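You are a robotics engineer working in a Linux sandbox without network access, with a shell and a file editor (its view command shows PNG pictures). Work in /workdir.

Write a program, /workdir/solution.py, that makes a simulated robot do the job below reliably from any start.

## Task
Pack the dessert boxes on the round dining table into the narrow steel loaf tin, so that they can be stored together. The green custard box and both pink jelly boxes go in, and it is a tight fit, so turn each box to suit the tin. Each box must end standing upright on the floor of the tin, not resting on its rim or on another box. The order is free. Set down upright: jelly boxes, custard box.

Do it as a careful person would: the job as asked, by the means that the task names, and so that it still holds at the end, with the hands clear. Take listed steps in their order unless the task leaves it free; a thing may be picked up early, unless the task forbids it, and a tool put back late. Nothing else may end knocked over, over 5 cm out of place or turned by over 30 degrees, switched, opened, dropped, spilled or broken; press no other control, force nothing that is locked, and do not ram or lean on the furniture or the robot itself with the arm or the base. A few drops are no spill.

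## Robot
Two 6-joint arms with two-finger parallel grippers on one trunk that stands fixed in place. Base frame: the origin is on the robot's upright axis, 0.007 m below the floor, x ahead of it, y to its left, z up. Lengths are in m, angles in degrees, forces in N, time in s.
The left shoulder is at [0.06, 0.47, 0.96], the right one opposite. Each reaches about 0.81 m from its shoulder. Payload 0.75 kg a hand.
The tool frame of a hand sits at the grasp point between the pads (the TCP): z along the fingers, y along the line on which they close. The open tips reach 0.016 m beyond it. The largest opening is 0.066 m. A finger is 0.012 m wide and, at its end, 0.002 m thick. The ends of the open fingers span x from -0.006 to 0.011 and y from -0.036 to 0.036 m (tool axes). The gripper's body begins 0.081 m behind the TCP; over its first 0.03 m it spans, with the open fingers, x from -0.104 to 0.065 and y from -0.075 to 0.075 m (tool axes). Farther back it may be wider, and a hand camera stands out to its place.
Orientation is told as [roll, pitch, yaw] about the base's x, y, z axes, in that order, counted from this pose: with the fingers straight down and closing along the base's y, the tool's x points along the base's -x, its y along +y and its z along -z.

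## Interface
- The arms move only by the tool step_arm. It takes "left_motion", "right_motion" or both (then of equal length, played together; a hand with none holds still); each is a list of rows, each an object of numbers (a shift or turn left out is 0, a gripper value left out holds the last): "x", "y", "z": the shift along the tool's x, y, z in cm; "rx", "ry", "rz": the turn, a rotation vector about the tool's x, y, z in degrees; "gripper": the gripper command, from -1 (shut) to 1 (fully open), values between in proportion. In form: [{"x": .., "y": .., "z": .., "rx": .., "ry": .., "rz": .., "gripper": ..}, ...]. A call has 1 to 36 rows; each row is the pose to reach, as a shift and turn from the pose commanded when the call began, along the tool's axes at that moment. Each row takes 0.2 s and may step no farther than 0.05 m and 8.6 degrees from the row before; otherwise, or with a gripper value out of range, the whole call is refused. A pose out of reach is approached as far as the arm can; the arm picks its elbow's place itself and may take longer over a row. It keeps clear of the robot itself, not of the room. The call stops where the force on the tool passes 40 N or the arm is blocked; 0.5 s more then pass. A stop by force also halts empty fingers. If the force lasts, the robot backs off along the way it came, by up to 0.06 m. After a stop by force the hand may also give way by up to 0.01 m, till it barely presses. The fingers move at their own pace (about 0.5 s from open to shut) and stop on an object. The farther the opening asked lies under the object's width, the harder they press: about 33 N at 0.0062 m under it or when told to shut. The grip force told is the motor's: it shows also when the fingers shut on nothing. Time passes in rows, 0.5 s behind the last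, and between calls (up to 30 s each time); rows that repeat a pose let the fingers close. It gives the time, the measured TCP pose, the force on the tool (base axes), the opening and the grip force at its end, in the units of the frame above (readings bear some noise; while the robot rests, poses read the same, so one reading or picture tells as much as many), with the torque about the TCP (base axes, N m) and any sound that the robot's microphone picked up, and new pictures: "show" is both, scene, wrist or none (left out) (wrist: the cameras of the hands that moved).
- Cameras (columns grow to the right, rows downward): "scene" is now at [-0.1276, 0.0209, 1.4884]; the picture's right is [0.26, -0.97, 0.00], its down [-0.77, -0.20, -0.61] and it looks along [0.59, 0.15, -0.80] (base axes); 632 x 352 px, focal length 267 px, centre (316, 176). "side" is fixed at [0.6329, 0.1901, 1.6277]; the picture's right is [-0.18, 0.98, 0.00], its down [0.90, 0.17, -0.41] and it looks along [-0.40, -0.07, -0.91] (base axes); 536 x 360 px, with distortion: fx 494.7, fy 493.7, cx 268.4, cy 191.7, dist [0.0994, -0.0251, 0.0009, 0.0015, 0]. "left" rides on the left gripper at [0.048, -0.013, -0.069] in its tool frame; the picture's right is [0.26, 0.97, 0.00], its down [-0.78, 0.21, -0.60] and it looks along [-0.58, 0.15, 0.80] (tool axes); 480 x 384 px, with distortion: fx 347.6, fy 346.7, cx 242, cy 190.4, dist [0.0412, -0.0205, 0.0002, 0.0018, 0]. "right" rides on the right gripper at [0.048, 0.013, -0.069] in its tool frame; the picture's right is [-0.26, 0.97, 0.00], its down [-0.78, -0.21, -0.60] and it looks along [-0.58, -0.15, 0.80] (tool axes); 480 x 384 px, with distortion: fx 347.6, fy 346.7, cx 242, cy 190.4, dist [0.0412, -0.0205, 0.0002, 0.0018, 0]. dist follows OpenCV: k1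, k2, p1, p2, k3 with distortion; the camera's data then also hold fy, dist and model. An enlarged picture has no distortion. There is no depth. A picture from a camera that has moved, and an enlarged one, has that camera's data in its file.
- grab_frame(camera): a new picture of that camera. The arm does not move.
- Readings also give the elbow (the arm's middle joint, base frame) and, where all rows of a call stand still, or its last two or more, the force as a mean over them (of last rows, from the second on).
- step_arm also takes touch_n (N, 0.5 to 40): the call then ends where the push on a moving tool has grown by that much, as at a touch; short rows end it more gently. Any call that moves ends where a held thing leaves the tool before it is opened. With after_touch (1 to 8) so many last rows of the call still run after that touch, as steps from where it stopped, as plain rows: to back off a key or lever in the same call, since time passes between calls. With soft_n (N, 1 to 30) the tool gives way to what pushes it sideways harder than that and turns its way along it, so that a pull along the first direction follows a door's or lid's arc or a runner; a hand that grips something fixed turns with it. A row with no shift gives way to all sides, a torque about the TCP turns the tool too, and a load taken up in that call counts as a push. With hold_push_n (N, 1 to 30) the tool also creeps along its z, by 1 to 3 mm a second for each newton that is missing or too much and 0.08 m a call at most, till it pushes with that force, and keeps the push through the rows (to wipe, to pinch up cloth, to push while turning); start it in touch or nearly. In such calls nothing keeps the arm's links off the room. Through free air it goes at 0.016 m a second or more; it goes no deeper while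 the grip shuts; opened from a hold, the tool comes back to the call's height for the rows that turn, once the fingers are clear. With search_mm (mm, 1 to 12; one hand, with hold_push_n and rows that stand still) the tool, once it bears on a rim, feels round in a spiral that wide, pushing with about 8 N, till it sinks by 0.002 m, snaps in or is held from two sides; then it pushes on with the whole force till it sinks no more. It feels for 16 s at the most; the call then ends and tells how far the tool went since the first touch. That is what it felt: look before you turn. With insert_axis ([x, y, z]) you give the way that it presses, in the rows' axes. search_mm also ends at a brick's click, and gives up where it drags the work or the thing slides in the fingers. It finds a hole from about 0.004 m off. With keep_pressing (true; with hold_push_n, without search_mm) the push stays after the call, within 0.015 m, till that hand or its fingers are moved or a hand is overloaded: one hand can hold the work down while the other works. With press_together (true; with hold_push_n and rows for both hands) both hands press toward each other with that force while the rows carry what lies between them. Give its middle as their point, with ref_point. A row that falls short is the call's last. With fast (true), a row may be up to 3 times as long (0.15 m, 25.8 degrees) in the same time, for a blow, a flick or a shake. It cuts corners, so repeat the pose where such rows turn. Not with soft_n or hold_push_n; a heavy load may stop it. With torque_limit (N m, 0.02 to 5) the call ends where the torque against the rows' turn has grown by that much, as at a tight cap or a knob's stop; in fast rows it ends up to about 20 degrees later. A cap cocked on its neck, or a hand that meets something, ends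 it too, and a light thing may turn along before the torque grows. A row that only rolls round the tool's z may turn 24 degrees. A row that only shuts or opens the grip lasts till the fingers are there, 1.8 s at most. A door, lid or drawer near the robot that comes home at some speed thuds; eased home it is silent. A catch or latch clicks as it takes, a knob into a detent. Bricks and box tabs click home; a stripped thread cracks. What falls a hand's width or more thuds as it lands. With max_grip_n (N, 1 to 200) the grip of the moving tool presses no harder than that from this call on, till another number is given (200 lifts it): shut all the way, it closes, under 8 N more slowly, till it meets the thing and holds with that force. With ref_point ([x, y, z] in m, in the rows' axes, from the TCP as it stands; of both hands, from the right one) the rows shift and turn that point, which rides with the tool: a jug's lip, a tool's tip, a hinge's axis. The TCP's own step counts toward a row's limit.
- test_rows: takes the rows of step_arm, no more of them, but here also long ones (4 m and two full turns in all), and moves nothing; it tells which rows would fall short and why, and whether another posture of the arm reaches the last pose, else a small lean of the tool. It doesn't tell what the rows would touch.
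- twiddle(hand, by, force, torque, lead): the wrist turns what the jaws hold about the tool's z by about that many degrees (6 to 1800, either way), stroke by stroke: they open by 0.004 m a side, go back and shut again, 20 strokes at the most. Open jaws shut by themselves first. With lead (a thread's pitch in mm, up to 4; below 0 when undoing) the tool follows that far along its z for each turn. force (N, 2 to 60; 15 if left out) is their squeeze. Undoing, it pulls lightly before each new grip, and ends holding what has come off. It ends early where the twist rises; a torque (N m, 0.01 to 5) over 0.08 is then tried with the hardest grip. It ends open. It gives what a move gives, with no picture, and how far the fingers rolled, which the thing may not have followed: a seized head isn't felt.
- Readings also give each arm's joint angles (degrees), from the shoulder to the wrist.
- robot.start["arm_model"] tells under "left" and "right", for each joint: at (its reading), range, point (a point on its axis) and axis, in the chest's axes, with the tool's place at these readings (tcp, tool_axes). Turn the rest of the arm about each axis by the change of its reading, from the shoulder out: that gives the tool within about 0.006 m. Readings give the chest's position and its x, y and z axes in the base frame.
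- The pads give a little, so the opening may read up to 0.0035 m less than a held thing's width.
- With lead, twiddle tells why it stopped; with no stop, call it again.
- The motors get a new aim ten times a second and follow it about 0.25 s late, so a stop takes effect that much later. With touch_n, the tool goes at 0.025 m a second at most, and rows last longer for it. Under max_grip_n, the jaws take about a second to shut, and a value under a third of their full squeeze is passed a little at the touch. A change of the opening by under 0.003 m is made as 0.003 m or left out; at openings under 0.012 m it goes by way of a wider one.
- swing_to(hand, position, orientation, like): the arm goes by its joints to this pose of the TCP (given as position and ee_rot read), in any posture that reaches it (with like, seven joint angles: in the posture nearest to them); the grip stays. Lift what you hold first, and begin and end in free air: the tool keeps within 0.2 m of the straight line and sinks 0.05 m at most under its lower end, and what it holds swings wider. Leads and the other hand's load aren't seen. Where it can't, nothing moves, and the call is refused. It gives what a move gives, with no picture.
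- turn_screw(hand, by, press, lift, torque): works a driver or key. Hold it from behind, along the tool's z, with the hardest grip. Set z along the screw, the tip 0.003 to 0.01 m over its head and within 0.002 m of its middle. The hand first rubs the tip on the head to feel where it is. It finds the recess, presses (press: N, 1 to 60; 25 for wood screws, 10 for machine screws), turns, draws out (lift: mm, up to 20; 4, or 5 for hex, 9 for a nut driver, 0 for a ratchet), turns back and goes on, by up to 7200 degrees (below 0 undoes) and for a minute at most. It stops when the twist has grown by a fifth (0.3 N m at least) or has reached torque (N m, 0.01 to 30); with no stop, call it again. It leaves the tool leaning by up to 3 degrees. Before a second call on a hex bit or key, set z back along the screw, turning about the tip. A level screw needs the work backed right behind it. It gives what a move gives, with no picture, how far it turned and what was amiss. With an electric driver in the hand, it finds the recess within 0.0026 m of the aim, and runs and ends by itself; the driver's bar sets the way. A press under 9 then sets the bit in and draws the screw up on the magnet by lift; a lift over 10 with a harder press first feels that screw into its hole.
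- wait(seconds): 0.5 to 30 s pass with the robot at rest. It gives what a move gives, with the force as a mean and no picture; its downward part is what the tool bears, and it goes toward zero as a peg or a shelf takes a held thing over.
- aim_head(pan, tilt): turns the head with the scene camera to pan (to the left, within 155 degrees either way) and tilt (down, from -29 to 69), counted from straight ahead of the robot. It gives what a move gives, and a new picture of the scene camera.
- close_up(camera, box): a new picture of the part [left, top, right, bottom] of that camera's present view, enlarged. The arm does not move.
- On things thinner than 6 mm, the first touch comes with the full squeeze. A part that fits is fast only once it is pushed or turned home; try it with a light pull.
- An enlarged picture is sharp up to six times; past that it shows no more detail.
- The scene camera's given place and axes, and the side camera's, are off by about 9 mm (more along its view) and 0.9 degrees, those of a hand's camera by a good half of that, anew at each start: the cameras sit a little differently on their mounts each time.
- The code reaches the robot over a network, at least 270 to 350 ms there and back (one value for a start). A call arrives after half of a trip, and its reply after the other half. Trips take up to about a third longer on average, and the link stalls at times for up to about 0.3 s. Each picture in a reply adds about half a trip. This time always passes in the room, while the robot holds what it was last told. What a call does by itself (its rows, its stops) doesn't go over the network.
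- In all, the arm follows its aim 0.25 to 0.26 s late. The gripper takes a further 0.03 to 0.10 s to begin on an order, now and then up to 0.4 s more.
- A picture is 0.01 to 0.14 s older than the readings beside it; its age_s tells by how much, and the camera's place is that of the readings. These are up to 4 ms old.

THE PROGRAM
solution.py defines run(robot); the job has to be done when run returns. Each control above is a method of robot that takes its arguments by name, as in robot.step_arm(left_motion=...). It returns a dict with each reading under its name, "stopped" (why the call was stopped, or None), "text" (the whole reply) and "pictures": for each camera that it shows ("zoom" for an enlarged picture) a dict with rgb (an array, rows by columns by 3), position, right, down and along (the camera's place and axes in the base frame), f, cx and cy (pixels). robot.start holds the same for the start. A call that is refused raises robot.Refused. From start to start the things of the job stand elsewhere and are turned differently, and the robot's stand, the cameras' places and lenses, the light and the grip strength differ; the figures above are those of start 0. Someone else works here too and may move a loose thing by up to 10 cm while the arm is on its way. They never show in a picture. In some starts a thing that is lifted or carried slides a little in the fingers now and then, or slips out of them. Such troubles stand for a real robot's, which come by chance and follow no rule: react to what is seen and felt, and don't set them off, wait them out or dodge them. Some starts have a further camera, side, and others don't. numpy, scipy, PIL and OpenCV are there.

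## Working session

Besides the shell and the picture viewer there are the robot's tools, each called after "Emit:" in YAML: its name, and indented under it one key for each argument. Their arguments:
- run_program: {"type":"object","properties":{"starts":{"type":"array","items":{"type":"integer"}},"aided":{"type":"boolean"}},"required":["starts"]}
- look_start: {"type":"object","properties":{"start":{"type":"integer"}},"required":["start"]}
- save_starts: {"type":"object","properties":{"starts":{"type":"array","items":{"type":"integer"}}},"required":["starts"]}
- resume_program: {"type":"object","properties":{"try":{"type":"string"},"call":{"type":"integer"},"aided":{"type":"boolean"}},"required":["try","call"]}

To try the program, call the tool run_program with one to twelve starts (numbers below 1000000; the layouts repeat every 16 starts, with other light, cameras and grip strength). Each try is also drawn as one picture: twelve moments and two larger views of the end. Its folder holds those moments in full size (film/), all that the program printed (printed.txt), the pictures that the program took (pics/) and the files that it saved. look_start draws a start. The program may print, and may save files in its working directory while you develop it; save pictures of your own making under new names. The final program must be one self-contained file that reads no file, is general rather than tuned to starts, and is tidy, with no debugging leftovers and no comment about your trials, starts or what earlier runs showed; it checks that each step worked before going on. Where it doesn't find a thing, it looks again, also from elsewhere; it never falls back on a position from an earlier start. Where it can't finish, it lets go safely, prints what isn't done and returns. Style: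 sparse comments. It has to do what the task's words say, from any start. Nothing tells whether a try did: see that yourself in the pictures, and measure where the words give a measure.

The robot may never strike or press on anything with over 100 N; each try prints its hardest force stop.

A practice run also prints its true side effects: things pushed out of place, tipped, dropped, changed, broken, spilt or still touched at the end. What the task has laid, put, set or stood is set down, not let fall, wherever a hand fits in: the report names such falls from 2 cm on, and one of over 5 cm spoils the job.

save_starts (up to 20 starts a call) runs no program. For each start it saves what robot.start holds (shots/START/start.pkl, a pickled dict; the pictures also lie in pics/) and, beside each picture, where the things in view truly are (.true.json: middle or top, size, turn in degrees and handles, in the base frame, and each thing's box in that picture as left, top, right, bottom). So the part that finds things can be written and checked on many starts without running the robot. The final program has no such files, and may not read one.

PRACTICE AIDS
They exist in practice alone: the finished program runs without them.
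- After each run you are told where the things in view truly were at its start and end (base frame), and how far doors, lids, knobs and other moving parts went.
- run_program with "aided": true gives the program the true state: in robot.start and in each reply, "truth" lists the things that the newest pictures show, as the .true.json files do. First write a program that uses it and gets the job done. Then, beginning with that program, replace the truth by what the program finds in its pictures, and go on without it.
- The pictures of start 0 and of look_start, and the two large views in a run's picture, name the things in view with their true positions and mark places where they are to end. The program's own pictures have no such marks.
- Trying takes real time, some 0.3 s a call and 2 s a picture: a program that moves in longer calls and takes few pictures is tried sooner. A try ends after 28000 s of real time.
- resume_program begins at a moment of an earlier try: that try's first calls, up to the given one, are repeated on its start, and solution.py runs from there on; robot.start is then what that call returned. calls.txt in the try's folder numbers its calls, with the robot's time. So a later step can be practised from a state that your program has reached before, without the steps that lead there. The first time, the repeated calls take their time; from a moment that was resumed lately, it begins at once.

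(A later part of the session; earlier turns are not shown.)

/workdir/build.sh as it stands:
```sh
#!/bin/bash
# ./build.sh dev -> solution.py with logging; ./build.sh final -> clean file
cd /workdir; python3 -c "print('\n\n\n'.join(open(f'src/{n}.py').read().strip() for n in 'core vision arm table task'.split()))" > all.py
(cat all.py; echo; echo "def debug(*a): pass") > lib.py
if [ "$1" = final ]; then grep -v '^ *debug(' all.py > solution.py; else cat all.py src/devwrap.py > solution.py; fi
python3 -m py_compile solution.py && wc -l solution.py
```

View /workdir/runs/030_start2007/film.png

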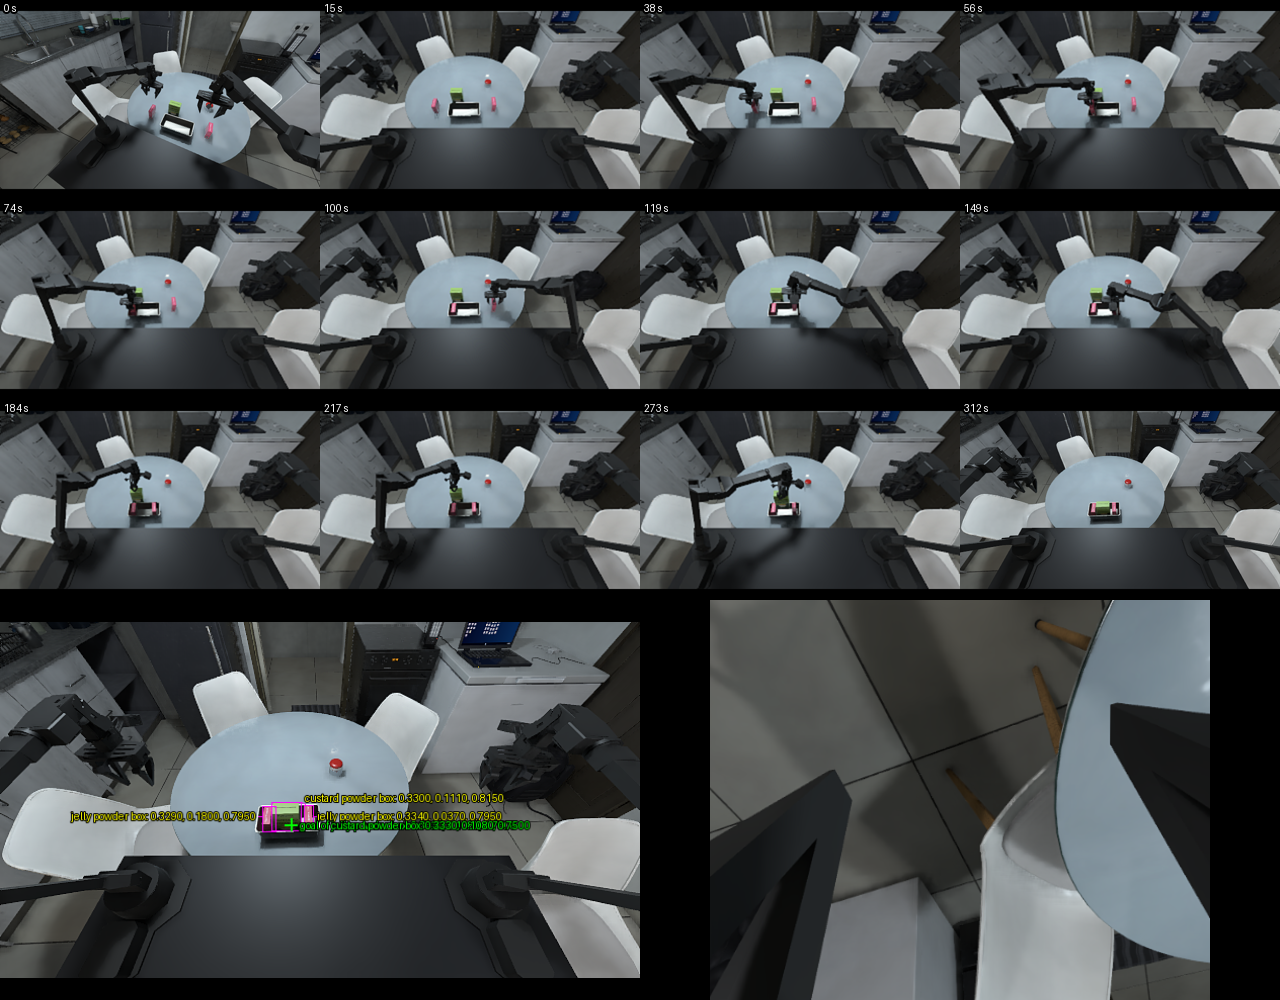

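Emit:
run_program:
  starts: [2012,2013,2014,2015,3011,4003,51237,66661,123459,300007,481118,765432]

```text
start 2012: the program ran to its end; ended at 293 s after 220 calls; force stops 0; side effects: none; picture: runs/031_start2012/film.png
truly, at the start (base frame, m): jelly powder box middle [0.365, 0.293, 0.795], turned 5.0 degrees; loaf tin top [0.336, 0.07, 0.754], turned 5.0 degrees; jelly powder box middle [0.407, -0.145, 0.795], turned 5.0 degrees; custard powder box middle [0.46, 0.142, 0.815], turned -85.0 degrees; loaf tin middle [0.336, 0.07, 0.785], turned 5.0 degrees; round dining table middle [0.635, 0.098, 0.372], turned -85.0 degrees
truly, at the end (base frame, m): jelly powder box middle [0.327, 0.141, 0.799], turned 5.0 degrees; loaf tin top [0.337, 0.069, 0.754], turned 5.0 degrees; jelly powder box middle [0.342, -0.003, 0.799], turned 5.0 degrees; custard powder box middle [0.338, 0.07, 0.819], turned -84.0 degrees
truly, parts that move: kitchen timer dial turns from 0 (shut) to 355 (open) degrees: 0 at the start, 0 to 0 on the way, 0 at the end
Looking again: the jelly box has slid down in the fingers
All three boxes stand in the tin.

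start 2013: the program ran to its end; ended at 377 s after 277 calls; force stops 0; side effects: none; picture: runs/031_start2013/film.png
truly, at the start (base frame, m): jelly powder box middle [0.423, 0.349, 0.791], turned 5.0 degrees; loaf tin top [0.39, 0.126, 0.75], turned 5.0 degrees; jelly powder box middle [0.457, -0.09, 0.791], turned 5.0 degrees; custard powder box middle [0.515, 0.196, 0.811], turned -85.0 degrees; loaf tin middle [0.39, 0.126, 0.781], turned 5.0 degrees; kitchen timer dial middle [0.705, -0.05, 0.794], turned to 0.0 degrees (shut 0.0, open 355.0); kitchen timer middle [0.705, -0.05, 0.763], turned -85.0 degrees; round dining table middle [0.689, 0.149, 0.369], turned -85.0 degrees
truly, at the end (base frame, m): jelly powder box middle [0.382, 0.196, 0.795], turned 4.0 degrees; loaf tin top [0.391, 0.125, 0.75], turned 5.0 degrees; jelly powder box middle [0.394, 0.054, 0.795], turned 5.0 degrees; custard powder box middle [0.389, 0.125, 0.815], turned -85.0 degrees
truly, parts that move: kitchen timer dial turns from 0 (shut) to 355 (open) degrees: 0 at the start, 0 to 0 on the way, 0 at the end
Looking again: the jelly box has slid down in the fingers
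All three boxes stand in the tin.

start 2014: the program ran to its end; ended at 230 s after 176 calls; force stops 0; side effects: none; picture: runs/031_start2014/film.png
truly, at the start (base frame, m): jelly powder box middle [0.416, 0.247, 0.794], turned -3.0 degrees; loaf tin top [0.355, 0.03, 0.753], turned -3.0 degrees; jelly powder box middle [0.393, -0.192, 0.794], turned -3.0 degrees; custard powder box middle [0.488, 0.083, 0.814], turned -93.0 degrees; loaf tin middle [0.355, 0.03, 0.784], turned -3.0 degrees; kitchen timer dial middle [0.644, -0.185, 0.797], turned to 0.0 degrees (shut 0.0, open 355.0); kitchen timer middle [0.644, -0.185, 0.767], turned -93.0 degrees
truly, at the end (base frame, m): jelly powder box middle [0.358, 0.102, 0.798], turned -3.0 degrees; loaf tin top [0.355, 0.03, 0.753], turned -3.0 degrees; jelly powder box middle [0.35, -0.043, 0.798], turned -3.0 degrees; custard powder box middle [0.353, 0.027, 0.818], turned -94.0 degrees
truly, parts that move: kitchen timer dial turns from 0 (shut) to 355 (open) degrees: 0 at the start, 0 to 0 on the way, 0 at the end
All three boxes stand in the tin.

start 2015: the program ran to its end; ended at 309 s after 231 calls; force stops 0; side effects: none; picture: runs/031_start2015/film.png
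truly, at the start (base frame, m): jelly powder box middle [0.399, 0.276, 0.794], turned 7.0 degrees; loaf tin top [0.375, 0.052, 0.753], turned 7.0 degrees; jelly powder box middle [0.45, -0.161, 0.794], turned 7.0 degrees; custard powder box middle [0.497, 0.126, 0.814], turned -83.0 degrees; loaf tin middle [0.375, 0.052, 0.784], turned 7.0 degrees; round dining table middle [0.673, 0.087, 0.372], turned -83.0 degrees
truly, at the end (base frame, m): jelly powder box middle [0.366, 0.123, 0.798], turned 6.0 degrees; loaf tin top [0.375, 0.052, 0.753], turned 7.0 degrees; jelly powder box middle [0.382, -0.019, 0.798], turned 6.0 degrees; custard powder box middle [0.374, 0.052, 0.818], turned -83.0 degrees
truly, parts that move: kitchen timer dial turns from 0 (shut) to 355 (open) degrees: 0 at the start, 0 to 0 on the way, 0 at the end
Looking again: the custard box has slid down in the fingers
All three boxes stand in the tin.

start 3011: the program ran to its end; ended at 362 s after 256 calls; force stops 1, the hardest at 40 N; side effects: none; picture: runs/031_start3011/film.png
truly, at the start (base frame, m): jelly powder box middle [0.475, 0.153, 0.804], turned 0.0 degrees; loaf tin top [0.424, -0.067, 0.763], turned 0.0 degrees; jelly powder box middle [0.474, -0.287, 0.804], turned 0.0 degrees; custard powder box middle [0.555, -0.008, 0.824], turned -90.0 degrees; loaf tin middle [0.424, -0.067, 0.794], turned 0.0 degrees; kitchen timer dial middle [0.724, -0.268, 0.807], turned to 0.0 degrees (shut 0.0, open 355.0); kitchen timer middle [0.724, -0.268, 0.776], turned -90.0 degrees
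truly, at the end (base frame, m): jelly powder box middle [0.427, 0.005, 0.808], turned -1.0 degrees; loaf tin top [0.424, -0.067, 0.763], turned 0.0 degrees; jelly powder box middle [0.422, -0.139, 0.808], turned -1.0 degrees; custard powder box middle [0.425, -0.065, 0.828], turned -91.0 degrees
truly, parts that move: kitchen timer dial turns from 0 (shut) to 355 (open) degrees: 0 at the start, 0 to 0 on the way, 0 at the end
Looking again: stopped in row 2 (right hand): the force on the tool passed its limit at 40 N (the readings are from after the stop); the commanded pose is now the measured one
All three boxes stand in the tin.

start 4003: the program ran to its end; ended at 241 s after 179 calls; force stops 0; side effects: none; picture: runs/031_start4003/film.png
truly, at the start (base frame, m): jelly powder box middle [0.425, 0.253, 0.797], turned 0.0 degrees; loaf tin top [0.375, 0.033, 0.756], turned 0.0 degrees; jelly powder box middle [0.424, -0.187, 0.797], turned 0.0 degrees; custard powder box middle [0.505, 0.092, 0.817], turned -90.0 degrees; loaf tin middle [0.375, 0.033, 0.787], turned 0.0 degrees
truly, at the end (base frame, m): jelly powder box middle [0.373, 0.107, 0.801], turned -1.0 degrees; loaf tin top [0.375, 0.033, 0.756], turned 0.0 degrees; jelly powder box middle [0.373, -0.039, 0.801], turned 0.0 degrees; custard powder box middle [0.375, 0.032, 0.821], turned -90.0 degrees
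truly, parts that move: kitchen timer dial turns from 0 (shut) to 355 (open) degrees: 0 at the start, 0 to 0 on the way, 0 at the end
All three boxes stand in the tin.

start 51237: the program ran to its end; ended at 301 s after 224 calls; force stops 0; side effects: none; picture: runs/031_start51237/film.png
truly, at the start (base frame, m): jelly powder box middle [0.468, 0.339, 0.804], turned 4.0 degrees; loaf tin top [0.432, 0.117, 0.763], turned 4.0 degrees; jelly powder box middle [0.496, -0.1, 0.804], turned 4.0 degrees; custard powder box middle [0.558, 0.185, 0.824], turned -86.0 degrees; loaf tin middle [0.432, 0.117, 0.794], turned 4.0 degrees; kitchen timer dial middle [0.744, -0.064, 0.807], turned to 0.0 degrees (shut 0.0, open 355.0); kitchen timer middle [0.744, -0.064, 0.776], turned -86.0 degrees
truly, at the end (base frame, m): jelly powder box middle [0.426, 0.189, 0.808], turned 3.0 degrees; loaf tin top [0.432, 0.117, 0.763], turned 4.0 degrees; jelly powder box middle [0.438, 0.04, 0.808], turned 3.0 degrees; custard powder box middle [0.435, 0.113, 0.828], turned -86.0 degrees
truly, parts that move: kitchen timer dial turns from 0 (shut) to 355 (open) degrees: 0 at the start, 0 to 0 on the way, 0 at the end
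All three boxes stand in the tin.

start 66661: the program ran to its end; ended at 457 s after 332 calls; force stops 1, the hardest at 40 N; side effects: none; picture: runs/031_start66661/film.png
truly, at the start (base frame, m): jelly powder box middle [0.468, 0.339, 0.792], turned 4.0 degrees; loaf tin top [0.432, 0.117, 0.751], turned 4.0 degrees; jelly powder box middle [0.496, -0.1, 0.792], turned 4.0 degrees; custard powder box middle [0.558, 0.185, 0.812], turned -86.0 degrees; loaf tin middle [0.432, 0.117, 0.782], turned 4.0 degrees
truly, at the end (base frame, m): jelly powder box middle [0.426, 0.187, 0.796], turned 3.0 degrees; loaf tin top [0.432, 0.117, 0.751], turned 4.0 degrees; jelly powder box middle [0.439, 0.045, 0.796], turned 3.0 degrees; custard powder box middle [0.434, 0.116, 0.816], turned -86.0 degrees
truly, parts that move: kitchen timer dial turns from 0 (shut) to 355 (open) degrees: 0 at the start, 0 to 0 on the way, 0 at the end
Looking again: the jelly box has slid down in the fingers
Looking again: stopped in row 3 (left hand): the force on the tool passed its limit at 40 N (the readings are from after the stop); the commanded pose is now the measured one
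All three boxes stand in the tin.

start 123459: the program ran to its end; ended at 231 s after 180 calls; force stops 0; side effects: none; picture: runs/031_start123459/film.png
truly, at the start (base frame, m): jelly powder box middle [0.425, 0.253, 0.801], turned 0.0 degrees; loaf tin top [0.375, 0.033, 0.76], turned 0.0 degrees; jelly powder box middle [0.424, -0.187, 0.801], turned 0.0 degrees; custard powder box middle [0.505, 0.093, 0.821], turned -90.0 degrees; loaf tin middle [0.375, 0.033, 0.791], turned 0.0 degrees; round dining table middle [0.675, 0.032, 0.379], turned -90.0 degrees
truly, at the end (base frame, m): jelly powder box middle [0.373, 0.106, 0.805], turned -1.0 degrees; loaf tin top [0.375, 0.033, 0.76], turned 0.0 degrees; jelly powder box middle [0.372, -0.039, 0.805], turned 0.0 degrees; custard powder box middle [0.371, 0.034, 0.825], turned -90.0 degrees
truly, parts that move: kitchen timer dial turns from 0 (shut) to 355 (open) degrees: 0 at the start, 0 to 0 on the way, 0 at the end
All three boxes stand in the tin.

start 300007: the program ran to its end; ended at 237 s after 175 calls; force stops 0; side effects: none; picture: runs/031_start300007/film.png
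truly, at the start (base frame, m): jelly powder box middle [0.375, 0.33, 0.798], turned 2.0 degrees; loaf tin top [0.333, 0.108, 0.757], turned 2.0 degrees; jelly powder box middle [0.391, -0.11, 0.798], turned 2.0 degrees; custard powder box middle [0.461, 0.173, 0.818], turned -88.0 degrees; loaf tin middle [0.333, 0.108, 0.788], turned 2.0 degrees; kitchen timer dial middle [0.64, -0.081, 0.801], turned to 0.0 degrees (shut 0.0, open 355.0); kitchen timer middle [0.64, -0.081, 0.77], turned -88.0 degrees; round dining table middle [0.633, 0.119, 0.376], turned -88.0 degrees
truly, at the end (base frame, m): jelly powder box middle [0.328, 0.182, 0.802], turned 2.0 degrees; loaf tin top [0.333, 0.108, 0.757], turned 2.0 degrees; jelly powder box middle [0.333, 0.036, 0.802], turned -177.0 degrees; custard powder box middle [0.332, 0.111, 0.822], turned -88.0 degrees
truly, parts that move: kitchen timer dial turns from 0 (shut) to 355 (open) degrees: 0 at the start, 0 to 0 on the way, 0 at the end
All three boxes stand in the tin.

start 481118: the program ran to its end; ended at 238 s after 186 calls; force stops 0; side effects: none; picture: runs/031_start481118/film.png
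truly, at the start (base frame, m): jelly powder box middle [0.416, 0.247, 0.798], turned -3.0 degrees; loaf tin top [0.355, 0.03, 0.757], turned -3.0 degrees; jelly powder box middle [0.393, -0.192, 0.798], turned -3.0 degrees; custard powder box middle [0.488, 0.083, 0.818], turned -93.0 degrees; loaf tin middle [0.355, 0.03, 0.788], turned -3.0 degrees
truly, at the end (base frame, m): jelly powder box middle [0.358, 0.104, 0.802], turned -3.0 degrees; loaf tin top [0.355, 0.03, 0.757], turned -3.0 degrees; jelly powder box middle [0.352, -0.042, 0.802], turned -3.0 degrees; custard powder box middle [0.351, 0.028, 0.822], turned -94.0 degrees
truly, parts that move: kitchen timer dial turns from 0 (shut) to 355 (open) degrees: 0 at the start, 0 to 0 on the way, 0 at the end
All three boxes stand in the tin.

start 765432: the program ran to its end; ended at 431 s after 284 calls; force stops 0; side effects: none; picture: runs/031_start765432/film.png
truly, at the start (base frame, m): jelly powder box middle [0.473, 0.319, 0.803], turned 4.0 degrees; loaf tin top [0.439, 0.096, 0.762], turned 4.0 degrees; jelly powder box middle [0.505, -0.119, 0.803], turned 4.0 degrees; custard powder box middle [0.564, 0.166, 0.823], turned -86.0 degrees; loaf tin middle [0.439, 0.096, 0.793], turned 4.0 degrees
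truly, at the end (base frame, m): jelly powder box middle [0.433, 0.168, 0.807], turned 4.0 degrees; loaf tin top [0.439, 0.096, 0.762], turned 4.0 degrees; jelly powder box middle [0.444, 0.022, 0.807], turned 4.0 degrees; custard powder box middle [0.437, 0.093, 0.827], turned -86.0 degrees
truly, parts that move: kitchen timer dial turns from 0 (shut) to 355 (open) degrees: 0 at the start, 0 to 0 on the way, 0 at the end
Looking again: stopped in row 5 (left hand): the held thing left the tool; the commanded pose is now the measured one
Looking again: stopped in row 6 (left hand): the held thing left the tool; the commanded pose is now the measured one
All three boxes stand in the tin.
```

```bash
cd /workdir && for r in 031_start3011 031_start66661; do echo == $r; ls runs/$r; grep -n -i -B3 -A3 "force on the tool\|stopped" runs/$r/calls.txt | cut -c1-260 | head -60; done; head -5 runs/031_start3011/calls.txt | cut -c1-300
```

```text
== 031_start3011
calls.txt
film
film.png
pics
printed.txt
solution.py
== 031_start66661
calls.txt
film
film.png
pics
printed.txt
solution.py
1 3.2 s step_arm
2 5.8 s step_arm
3 7.3 s aim_head
4 7.8 s close_up
5 8.6 s close_up
```

```bash
cd /workdir && sed -n 985,1370p solution.py
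```

```text
def overhead(arm, table, tool):
    """The pose, raised till the whole hand is above everything on the table."""
    lowest = apply(tool, hand_points(MAX_OPENING))[:, 2].min() + arm.bias[2]
    return arm.within_reach(shifted(tool, UP * max(table.height + 0.175 - lowest, 0)), 0.04)


def park(arm, table, outward=0.0):
    home = pose(FINGERS_DOWN, arm.shoulder + [0.22, arm.sign * outward, 0.1])
    if apart(home, arm.pose)[0] > 0.035:
        arm.move(overhead(arm, table, arm.pose), home, pace=0.04)
    if arm.width < MAX_OPENING - 0.001:
        arm.set_opening(MAX_OPENING)


def glance(arm):
    """A view across the table from a parked hand."""
    parked = arm.pose
    arm.move(pose(turn(UP * -75 * arm.sign) @ FINGERS_DOWN, parked[:3, 3]))
    view = arm.look()
    arm.move(parked)
    return view


class Transfer:
    """Takes one box to its slot in the tin (end as in Planner.slot) or to a spot on the table (end None)."""

    GRIP_FORCE = 15

    def __init__(self, planner, box, way):
        self.planner, self.table, self.box = planner, planner.table, box
        _, self.arm, self.grip, self.end, self.target = way
        self.outline, self.hold = BoxOutline(box.kind), hold_for(box.size, way.grip)
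        self.source = box.frame
        self.in_hand = self.balance = None
        self.lifted = False

    def run(self):
        try:
            self.grasp()
            self.bring()
        except Exception:
            self.planner.failed_holds.append(self.source @ self.hold)
            self.give_back()
            raise
        finally:
            self.withdraw()

    def bring(self):
        self.check_hold()
        self.carry()
        self.line_up()
        self.set_down()

    def reading_for(self, frame):
        """The arm's reading at which the held box is at frame."""
        return self.arm.reading_for(frame @ inverse(self.in_hand))

    def held_frame(self):
        return self.arm.seen_pose @ self.in_hand

    def fingers(self):
        return hand_blocks(self.arm.pose, self.arm.width + 0.003, fingers_only=True)

    def track(self, view, expected, spread, drops, swings=(0,)):
        """The box in a hand picture; it may have dropped (m) or swung (degrees) from where it is expected."""
        tool = self.arm.pose
        guesses = [tool @ pose(turn([0, swing, 0])) @ inverse(tool) @ expected for swing in swings]
        guesses += [expected @ pose(position=[along, 0, 0]) for along in (-0.008, 0.008)]
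        starts = [shifted(guess, UP * -drop) for guess in guesses for drop in drops]
        return best_fit(view, self.outline, expected, spread, starts, pivot=tool[:3, 3], search=0.006, reach=0.005,
                        blocks=self.fingers())

    def locate(self, view, expected):
        """Searches a hand picture widely for the standing box, and returns its pose in the arm's frame."""
        box = self.box
        top = apply(expected, UP * box.size[2] / 2)
        spread = [0.03, 0.03, 0.015, 3, 3, 4]
        starts = [shifted(expected, UP * rise) for rise in (-0.025, -0.012, 0, 0.012, 0.025)]
        starts += [wrap_patch(view, box.kind, patch, expected, spread) for patch in patches(view, box.kind, 5, 600)[:2]]
        fit = best_fit(view, self.outline, expected, spread, starts, pivot=top, search=0.03, reach=0.008,
                       blocks=self.fingers())
        distance, angle = apart(fit.frame, box.frame)
        if fit.merit < 0.65 or distance > 0.07 or angle > 14 or self.table.has_moved(box, self.arm.blocks()):
            raise Setback(f'the {box.kind} box is not seen where it was')
        return fit.frame

    def sight(self):
        """Goes to look at the box from above."""
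        arm, box = self.arm, self.box
        over_top = Grip(self.grip.flip, min(self.grip.tilt, 5), -0.02)
        seen = box.frame @ pose(turn(UP * self.grip.skew)) @ hold_for(box.size, over_top)
        seen = seen @ pose(position=[0.042, 0, -0.062])
        while clearance(apply(seen, hand_points(MAX_OPENING)), self.table.obstacles()) < 0.03:
            seen = shifted(seen, UP * 0.01)
        lookout = arm.within_reach(arm.reading_for(seen), 0.02)
        arm.move(overhead(arm, self.table, lookout), lookout, pace=0.035, opening=MAX_OPENING)
        view = arm.look()
        arm.calibrate(view)
        self.balance = view.balance
        return self.locate(view, shifted(box.frame, -arm.bias[:3]))

    def approach(self, frame, rise, within):
        """Brings the hand to a height over its hold, guided by its camera; returns the box's pose as last seen."""
        arm, box = self.arm, self.box
        for tolerance in 2 * within + np.array([0, 0, 0.001, 0.002]):
            arm.bias = difference(box.frame @ self.hold, frame @ self.hold)
            if min(arm.ease(shifted(frame @ self.hold, UP * height)) for height in (0, rise)) < 0.004:
                raise Setback(f'the {box.kind} box is too far away for this hold')
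            arm.settle(shifted(frame @ self.hold, UP * rise), within)
            view = arm.look(self.balance)
            fit = self.track(view, frame, [0.004, 0.004, 0.003, 1.5, 1.5, 1.5], (-0.004, 0, 0.004))
            frame = fit.frame if fit.support > 0.75 else self.locate(view, frame)
            if apart(shifted(frame @ self.hold, UP * rise), arm.pose)[0] < tolerance:
                return frame
        raise Setback(f'the fingers do not get round the {box.kind} box')

    def grasp(self):
        arm, box = self.arm, self.box
        clear = self.grip.depth + 0.03
        frame = self.approach(self.sight(), clear + 0.005, 0.004)
        room = clearance(apply(box.frame @ self.hold, hand_points(MAX_OPENING)), self.table.obstacles(box))
        if room < 0.01 and not self.grip.skew:
            arm.set_opening(box.size[1] + FINGER_PLAY)
        frame = self.approach(frame, clear, 0.002)
        frame = self.approach(frame, 0, 0.0015)
        self.in_hand = inverse(arm.pose) @ frame
        arm.bias = difference(box.frame @ inverse(self.in_hand), arm.pose)
        arm.set_opening(0, max_grip_n=self.GRIP_FORCE)

    def holding(self):
        return self.in_hand is not None and -0.005 < self.arm.width - self.box.size[1] < 0.006

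    def bite(self):
        """How far below the top of the box the fingertips are."""
        return self.box.size[2] / 2 - apply(inverse(self.in_hand), UP * FINGERTIP)[2]

    def check_hold(self):
        """Makes sure that the box is in the fingers, and sees how it sits there."""
        arm = self.arm
        view = arm.look(self.balance)
        expected = arm.pose @ self.in_hand
        fit = self.track(view, expected, [0.003, 0.003, 0.006, 2, 2, 2], (0, 0.005, 0.01))
        if fit.support < 0.9:
            drops = np.arange(-0.025, 0.05, 0.005)
            slid = self.track(view, expected, [0.008, 0.008, 0.03, 6, 6, 3], drops, (-12, 0, 12))
            fit = slid if slid.merit > fit.support + 0.07 else fit
        # A box that can't be made out is taken to hang as low as it can.
        found = fit.support > 0.65
        self.in_hand = inverse(arm.pose) @ (fit.frame if found else shifted(expected, UP * -self.bite()))
        self.box.frame = self.held_frame()
        if self.bite() < 0.01:
            arm.play([arm.command])
        if not (found and self.holding()):
            raise Setback(f'the {self.box.kind} box is not seen in the fingers')

    def retarget(self):
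        """Follows the tin where it has been moved."""
        if self.end is not None:
            options = self.planner.free_slots(self.box, 0.002)
        else:
            room = clearance(apply(self.target, lattice(self.box.size, 0.015)), self.table.obstacles(self.box))
            options = [(None, self.target)] if room > 0.015 else []
        options = [(end, frame) for end, frame in options if self.arm.ease(self.reading_for(self.above(frame))) > 0.005]
        if not options:
            raise Setback(f'the place for the {self.box.kind} box is taken or out of reach')
        self.end, self.target = min(options, key=lambda option: np.dot(apart(option[1], self.target), [1, 0.002]))

    def above(self, frame):
        """The pose from which the box is lowered to frame: just over whatever stands around it."""
        points = apply(frame, lattice(self.box.size, 0.015))
        tops = [apply(block[0], corners(block[1]))[:, 2].max() for block in self.table.obstacles(self.box)
                if clearance(points, [block]) < 0.025]
        return shifted(frame, UP * (max(tops, default=self.table.height + 0.01) + 0.018 - points[:, 2].min()))

    def lift(self):
        """Raises the box till its way to the target is clear; returns the level for its middle on that way."""
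        arm, table, start, goal = self.arm, self.table, self.held_frame(), self.above(self.target)
        points = np.vstack([apply(self.in_hand, lattice(self.box.size, 0.015)), hand_points(round(arm.width, 3))])
        level = max(start[2, 3], goal[2, 3])
        if np.linalg.norm(difference(goal, start)[:2]) > 0.025:
            level = max(level, table.height + 0.08 + self.box.size[2] / 2)
        while level < table.height + 0.24:
            way = arm.path(*(self.reading_for(at_level(frame, level)) for frame in (start, goal)), 0.015, 8)
            swept = np.vstack([apply(nudged(tool, arm.bias), points) for tool in way])
            if clearance(swept, table.obstacles(self.box)) > 0.017:
                break
            level += 0.005
        if level > start[2, 3] + 0.004:
            arm.settle(arm.within_reach(self.reading_for(at_level(start, level))), 0.005)
            self.check_hold()
        return level

    def cross(self, level):
        arm, goal = self.arm, self.above(self.target)
        ends = [self.reading_for(at_level(frame, level)) for frame in (self.held_frame(), goal)]
        arm.move(*(arm.within_reach(tool) for tool in ends), pace=0.025)
        arm.settle(self.reading_for(goal), 0.003)

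    def carry(self):
        self.table.survey(self.arm.blocks(), self.box)
        self.retarget()
        bite, self.lifted = self.bite(), True
        level = self.lift()
        if self.bite() < bite / 2:
            raise Setback(f'the {self.box.kind} box has slid down in the fingers')
        self.cross(level)

    def line_up(self):
        """Steers the box over its place, watching both with the head camera."""
        arm, table, box = self.arm, self.table, self.box
        bias_at_grasp = arm.bias.copy()
        for tolerance in np.linspace(1, 2.5, 6) * (3 if self.end is None else 1):
            self.check_hold()
            view = table.zoom((table.tin[:3, 3] + box.frame[:3, 3]) / 2, 0.135)
            rim = table.fit_tin(view, table.tin, arm.blocks() + [other.block(0.003) for other in table.boxes], 0.006)
            if self.end is not None and (rim.support < 0.8 or apart(rim.frame, table.tin)[0] > 0.003):
                before = self.target
                table.survey(arm.blocks(), box)
                self.retarget()
                if np.dot(apart(before, self.target), [1, 0.001]) > 0.012:
                    self.cross(self.lift())
                    continue
            expected = nudged(arm.pose, bias_at_grasp) @ self.in_hand
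            starts = [shifted(box.frame, [x, y, 0]) for x, y in itertools.product((0, -0.012, 0.012), repeat=2)]
            fit = best_fit(view, self.outline, expected, [0.008, 0.008, 0.0012, 1.5, 1.3, 0.8], starts, search=0.01,
                           reach=0.004, pivot=arm.seen_pose[:3, 3], blocks=arm.blocks() + table.obstacles(box))
            if fit.support > 0.65:
                arm.bias = difference(fit.frame @ inverse(self.in_hand), arm.pose)
            elif fit.seen > 2:
                break
            miss = difference(self.above(self.target), self.held_frame())
            if np.linalg.norm(miss[:2]) < 0.002 * tolerance and np.linalg.norm(miss[3:]) < 1.5 * tolerance:
                return
            arm.settle(self.reading_for(self.above(self.target)))
        raise Setback(f'the {box.kind} box could not be lined up with its place')

    def height(self):
        return self.held_frame()[2, 3] - self.target[2, 3]

    def set_down(self):
        """Lowers the box till it stands, and only then opens the fingers."""
        for stop in (0.04, 0.012):
            steps = max(int(np.ceil((self.height() - stop) / 0.012)), 0)
            for rise in np.linspace(self.height(), stop, steps + 1)[1:]:
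                self.lower_to(rise)
            self.check_hold()
        self.touch_down()
        if self.height() > 0.007:
            self.check_hold()
            if self.height() > 0.009:
                raise Setback(f'the {self.box.kind} box does not get down to the floor')
        self.release()

    def lower_to(self, rise):
        """Gives up where the hand lags by more than its friction explains."""
        lag = 0.0
        while lag < 0.022:
            self.arm.move(self.reading_for(shifted(self.target, UP * rise)), pace=0.008)
            if self.height() < rise + 0.006:
                return
            lag += self.height() - rise
        raise Setback(f'the {self.box.kind} box meets something on its way down')

    def touch_down(self):
        """Creeps down till the hand no longer follows, then takes the pressure off."""
        arm = self.arm
        commands, heights, window = [arm.command], [self.height()], 4
        while len(heights) < window or heights[-window] - heights[-1] > 0.0025:
            if heights[-1] < -0.045:
                raise Setback(f'the {self.box.kind} box finds no ground')
            arm.play([shifted(arm.command, UP * -0.0025)] * 2)
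            commands.append(arm.command)
            heights.append(self.height())
            window = 4 if heights[-1] < 0.007 else 8
        arm.play([shifted(commands[-window], UP * 0.003)])

    def release(self):
        self.in_hand = None
        self.arm.set_opening(self.box.size[1] + FINGER_PLAY)
        self.box.frame = self.target

    def give_back(self):
        """Stands a box that is still in the fingers on the table again; failing that, on what is below it."""
        arm, box, table = self.arm, self.box, self.table
        for attempt in range(6 if self.lifted else 0):
            try:
                arm.play([arm.command])
                if not self.holding():
                    return
                box.frame, self.target = self.held_frame(), self.source
                if attempt >= 2:
                    self.touch_down()
                    break
                if clearance(apply(self.source, lattice(box.size, 0.015)), table.obstacles(box)) < 0.008:
                    self.target = max(self.planner.resting_places(box), default=self.source,
                                      key=lambda spot: arm.ease(self.reading_for(spot)))
                self.cross(self.lift())
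                self.set_down()
                return
            except Setback as setback:
                print(f'Putting the box back: {setback}')
        if self.in_hand is not None:
            self.release()

    def withdraw(self):
        arm = self.arm
        if arm.seen_pose[2, 3] < self.table.height + self.box.size[2] + 0.03:
            top = arm.within_reach(shifted(arm.pose, UP * 0.06))
            try:
                arm.move(nudged(arm.pose, 0.25 * difference(top, arm.pose)), pace=0.008)
                arm.move(top, pace=0.015)
            except Setback:
                arm.move(top, pace=0.004)
        park(arm, self.table)


class Drag(Transfer):
    """Turns or slides a box on the table without lifting it."""

    def bring(self):
        arm = self.arm
        if arm.width < self.box.size[1] - 0.005:
            raise Setback(f'the fingers have missed the {self.box.kind} box')
        change = difference(self.target, self.source)
        frames = [nudged(self.source, part * change) for part in np.linspace(0.1, 1, 10)]
        arm.move(*map(self.reading_for, frames), straight=True)
        self.release()

    def release(self):
        self.in_hand = None
        self.arm.set_opening(MAX_OPENING)


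# ---------------------------------------------------------------- the job

def next_transfer(planner):
    """Jelly boxes go first; a box in the tin is moved again only where it is in the way of the rest."""
    table = planner.table
    waiting = [box for box in table.boxes if table.stands(box) and not table.in_tin(box)]
    groups = [[box for box in waiting if box.kind == kind] for kind in ('jelly', 'custard')]
    packed = sorted(filter(table.in_tin, table.boxes), key=planner.misplacement, reverse=True)
    groups += [[box] for box in packed if waiting and planner.misplacement(box) > 0.006]
    for boxes in groups:
        plans = [(way, box) for box in boxes for way in [planner.plan(box)] if way]
        if plans:
            way, box = min(plans, key=lambda plan: plan[0].cost)
            return (Drag if way.grip.skew else Transfer)(planner, box, way)
    return None


def run(robot):
    table = Table(robot)
    arms = [Arm(robot, side) for side in ('left', 'right')]
    planner = Planner(table, arms)
    total = sum(Table.COUNTS.values())
    viewpoints = [(0, 52, 0.0), (12, 46, 0.1), (-12, 58, 0.1), (0, 52, 0.05)]
    fruitless, aimed = 0, None
    for remaining in reversed(range(20)):
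        pan, tilt, outward = viewpoints[fruitless]
        fruitless += 1
        try:
            for arm in arms:
                park(arm, table, outward)
            if aimed != (pan, tilt):
                table.aim(pan, tilt)
                aimed = pan, tilt
            table.survey(glances=[glance(arm) for arm in arms if fruitless > 2])
            if sum(map(table.in_tin, table.boxes)) == total:
                print('All three boxes stand in the tin.')
                return
            if remaining and (len(table.boxes) == total or fruitless == len(viewpoints)):
                transfer = next_transfer(planner)
                if transfer:
                    fruitless = 0
                    transfer.run()
        except Setback as setback:
            print(f'Looking again: {setback}')
        for arm, other in zip(arms, arms[::-1]):
            if not arm.bias[3:].any():
                arm.bias[:3] = other.bias[:3]
        if fruitless == len(viewpoints):
            break
    for kind, count in Table.COUNTS.items():
        packed = sum(table.in_tin(box) for box in table.boxes if box.kind == kind)
        if packed < count:
            print(f'Not done: {count - packed} {kind} box(es) not standing in the tin.')
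```

```bash
cd /workdir && cp solution.py final_v4.py && cp -r src src_v4 && ./build.sh dev && cat tr.py && cat src/devwrap.py
```

```text
1428 solution.py
import sys,pickle
from logs import *
run=sys.argv[1]; a,b=int(sys.argv[2]),int(sys.argv[3])
L=[x for x in pickle.load(open(f'runs/{run}/log.pkl','rb')) if x[0]!='note']
for n in range(a,b+1):
    name,kw,r=L[n]; s=[x for x in('left','right') if x+'_motion' in kw]
    if s: s=s[0]; print(n,'t%.1f'%r['t'],s[0],len(kw[s+'_motion']),np.array(r[s+'_position'])*1000,np.array(r[s+'_ee_rot']),'w%.1f'%(r[s+'_width']*1000),r[s+'_finger_force'],np.array(r[s+'_ft_force']),(r['stopped'] or '')[:17])
    else: print(n,name,{k[0]:[np.round(np.r_[f[:3,3]*1000]).astype(int).tolist() for f in v] for k,v in truth_of(r.get('truth') or []).items()})


import pickle as _pickle, time as _time
_LOG=[]
import builtins as _b
_DBG=open('dbg.txt','w')
def print(*a):
    _b.print(*a,file=_DBG,flush=True)
    if str(a[0])[:1] not in ' P': _b.print(*a)
def NOTE(*a): _LOG.append(('note',a,None))
class _Proxy:
    def __init__(s,r): s._r=r; s.start=r.start; s.Refused=r.Refused; _LOG.append(('start',{},r.start))
    def __getattr__(s,n):
        f=getattr(s._r,n)
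        def g(**kw):
            r=f(**kw); _LOG.append((n,kw,r))
            extra=[l for l in r['text'].split('\n') if 'sound' in l or 'heard' in l or 'stopped' in l]
            if extra: print('!!',sum(x[0] not in ('note','start') for x in _LOG),extra)
            return r
        return g
_run=run
def run(robot):
    t=_time.process_time()
    try: _run(_Proxy(robot))
    finally:
        _pickle.dump(_LOG,open('log.pkl','wb'))
        print('cpu',round(_time.process_time()-t))
def debug(*a):
    def f(x):
        if isinstance(x,np.ndarray):
            if x.shape==(4,4): return '<%.0f %.0f %.0f y%.1f>'%(*(x[:3,3]*1000),heading(x))
            if x.shape==(6,): return '[%.1f %.1f %.1f|%.1f %.1f %.1f]'%(*(x[:3]*1000),*x[3:])
        return '%.3g'%x if isinstance(x,(float,np.floating)) else str(x)
    NOTE(*a); print(' #%d'%sum(x[0] not in ('note','start') for x in _LOG),*map(f,a))

_fb=Table.find_box
def _find_box(s,kind,spot,cover,without,earlier):
    r=_fb(s,kind,spot,cover,without,earlier)
    NOTE('find_box',dict(kind=kind,spot=spot,cover=cover,without=without,earlier=[(b.kind,b.frame) for b in earlier],boxes=[(b.kind,b.frame) for b in s.boxes],tin=s.tin,height=s.height,result=r and r.frame))
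    return r
Table.find_box=_find_box
_bf=best_fit
def best_fit(view,outline,expected,spread,starts,**o):
    r=_bf(view,outline,expected,spread,starts,**o)
    NOTE('best_fit',dict(frame=view.frame,kind=outline.kind,expected=expected,spread=spread,starts=starts,options=o,result=r.frame,support=r.support))
    return r
```

Emit:
run_program:
  starts: [3011,66661]
  aided: true

```text
start 3011: the program ran to its end; ended at 374 s after 264 calls; force stops 1, the hardest at 40 N; side effects: none; picture: runs/032_start3011/film.png
truly, at the start (base frame, m): jelly powder box middle [0.475, 0.153, 0.804], turned 0.0 degrees; loaf tin top [0.424, -0.067, 0.763], turned 0.0 degrees; jelly powder box middle [0.474, -0.287, 0.804], turned 0.0 degrees; custard powder box middle [0.555, -0.008, 0.824], turned -90.0 degrees; loaf tin middle [0.424, -0.067, 0.794], turned 0.0 degrees; kitchen timer dial middle [0.724, -0.268, 0.807], turned to 0.0 degrees (shut 0.0, open 355.0); kitchen timer middle [0.724, -0.268, 0.776], turned -90.0 degrees
truly, at the end (base frame, m): jelly powder box middle [0.424, 0.007, 0.808], turned 0.0 degrees; loaf tin top [0.425, -0.067, 0.763], turned 0.0 degrees; jelly powder box middle [0.422, -0.138, 0.808], turned -1.0 degrees; custard powder box middle [0.424, -0.063, 0.828], turned -91.0 degrees
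truly, parts that move: kitchen timer dial turns from 0 (shut) to 355 (open) degrees: 0 at the start, 0 to 0 on the way, 0 at the end
!! 169 ['stopped in row 2 (right hand): the force on the tool passed its limit at 40 N (the readings are from after the stop); the commanded pose is now the measured one']
Looking again: stopped in row 2 (right hand): the force on the tool passed its limit at 40 N (the readings are from after the stop); the commanded pose is now the measured one
All three boxes stand in the tin.
cpu 51

start 66661: the program ran to its end; ended at 542 s after 370 calls; force stops 0; side effects: jelly powder box tipped; jelly powder box was dropped, not set down; jelly powder box was let fall 10 cm into its place; picture: runs/032_start66661/film.png
truly, at the start (base frame, m): jelly powder box middle [0.468, 0.339, 0.792], turned 4.0 degrees; loaf tin top [0.432, 0.117, 0.751], turned 4.0 degrees; jelly powder box middle [0.496, -0.1, 0.792], turned 4.0 degrees; custard powder box middle [0.558, 0.185, 0.812], turned -86.0 degrees; loaf tin middle [0.432, 0.117, 0.782], turned 4.0 degrees
truly, at the end (base frame, m): jelly powder box middle [0.425, 0.19, 0.796], turned 4.0 degrees; loaf tin top [0.432, 0.116, 0.751], turned 4.0 degrees; jelly powder box middle [0.364, -0.096, 0.761], turned -28.0 degrees; custard powder box middle [0.435, 0.115, 0.816], turned -85.0 degrees
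truly, parts that move: kitchen timer dial turns from 0 (shut) to 355 (open) degrees: 0 at the start, 0 to 0 on the way, 0 at the end
Looking again: the jelly box has slid down in the fingers
!! 186 ['stopped in row 6 (left hand): the held thing left the tool; the commanded pose is now the measured one']
Looking again: stopped in row 6 (left hand): the held thing left the tool; the commanded pose is now the measured one
Looking again: the custard box does not get down to the floor
Not done: 1 jelly box(es) not standing in the tin.
cpu 103
```

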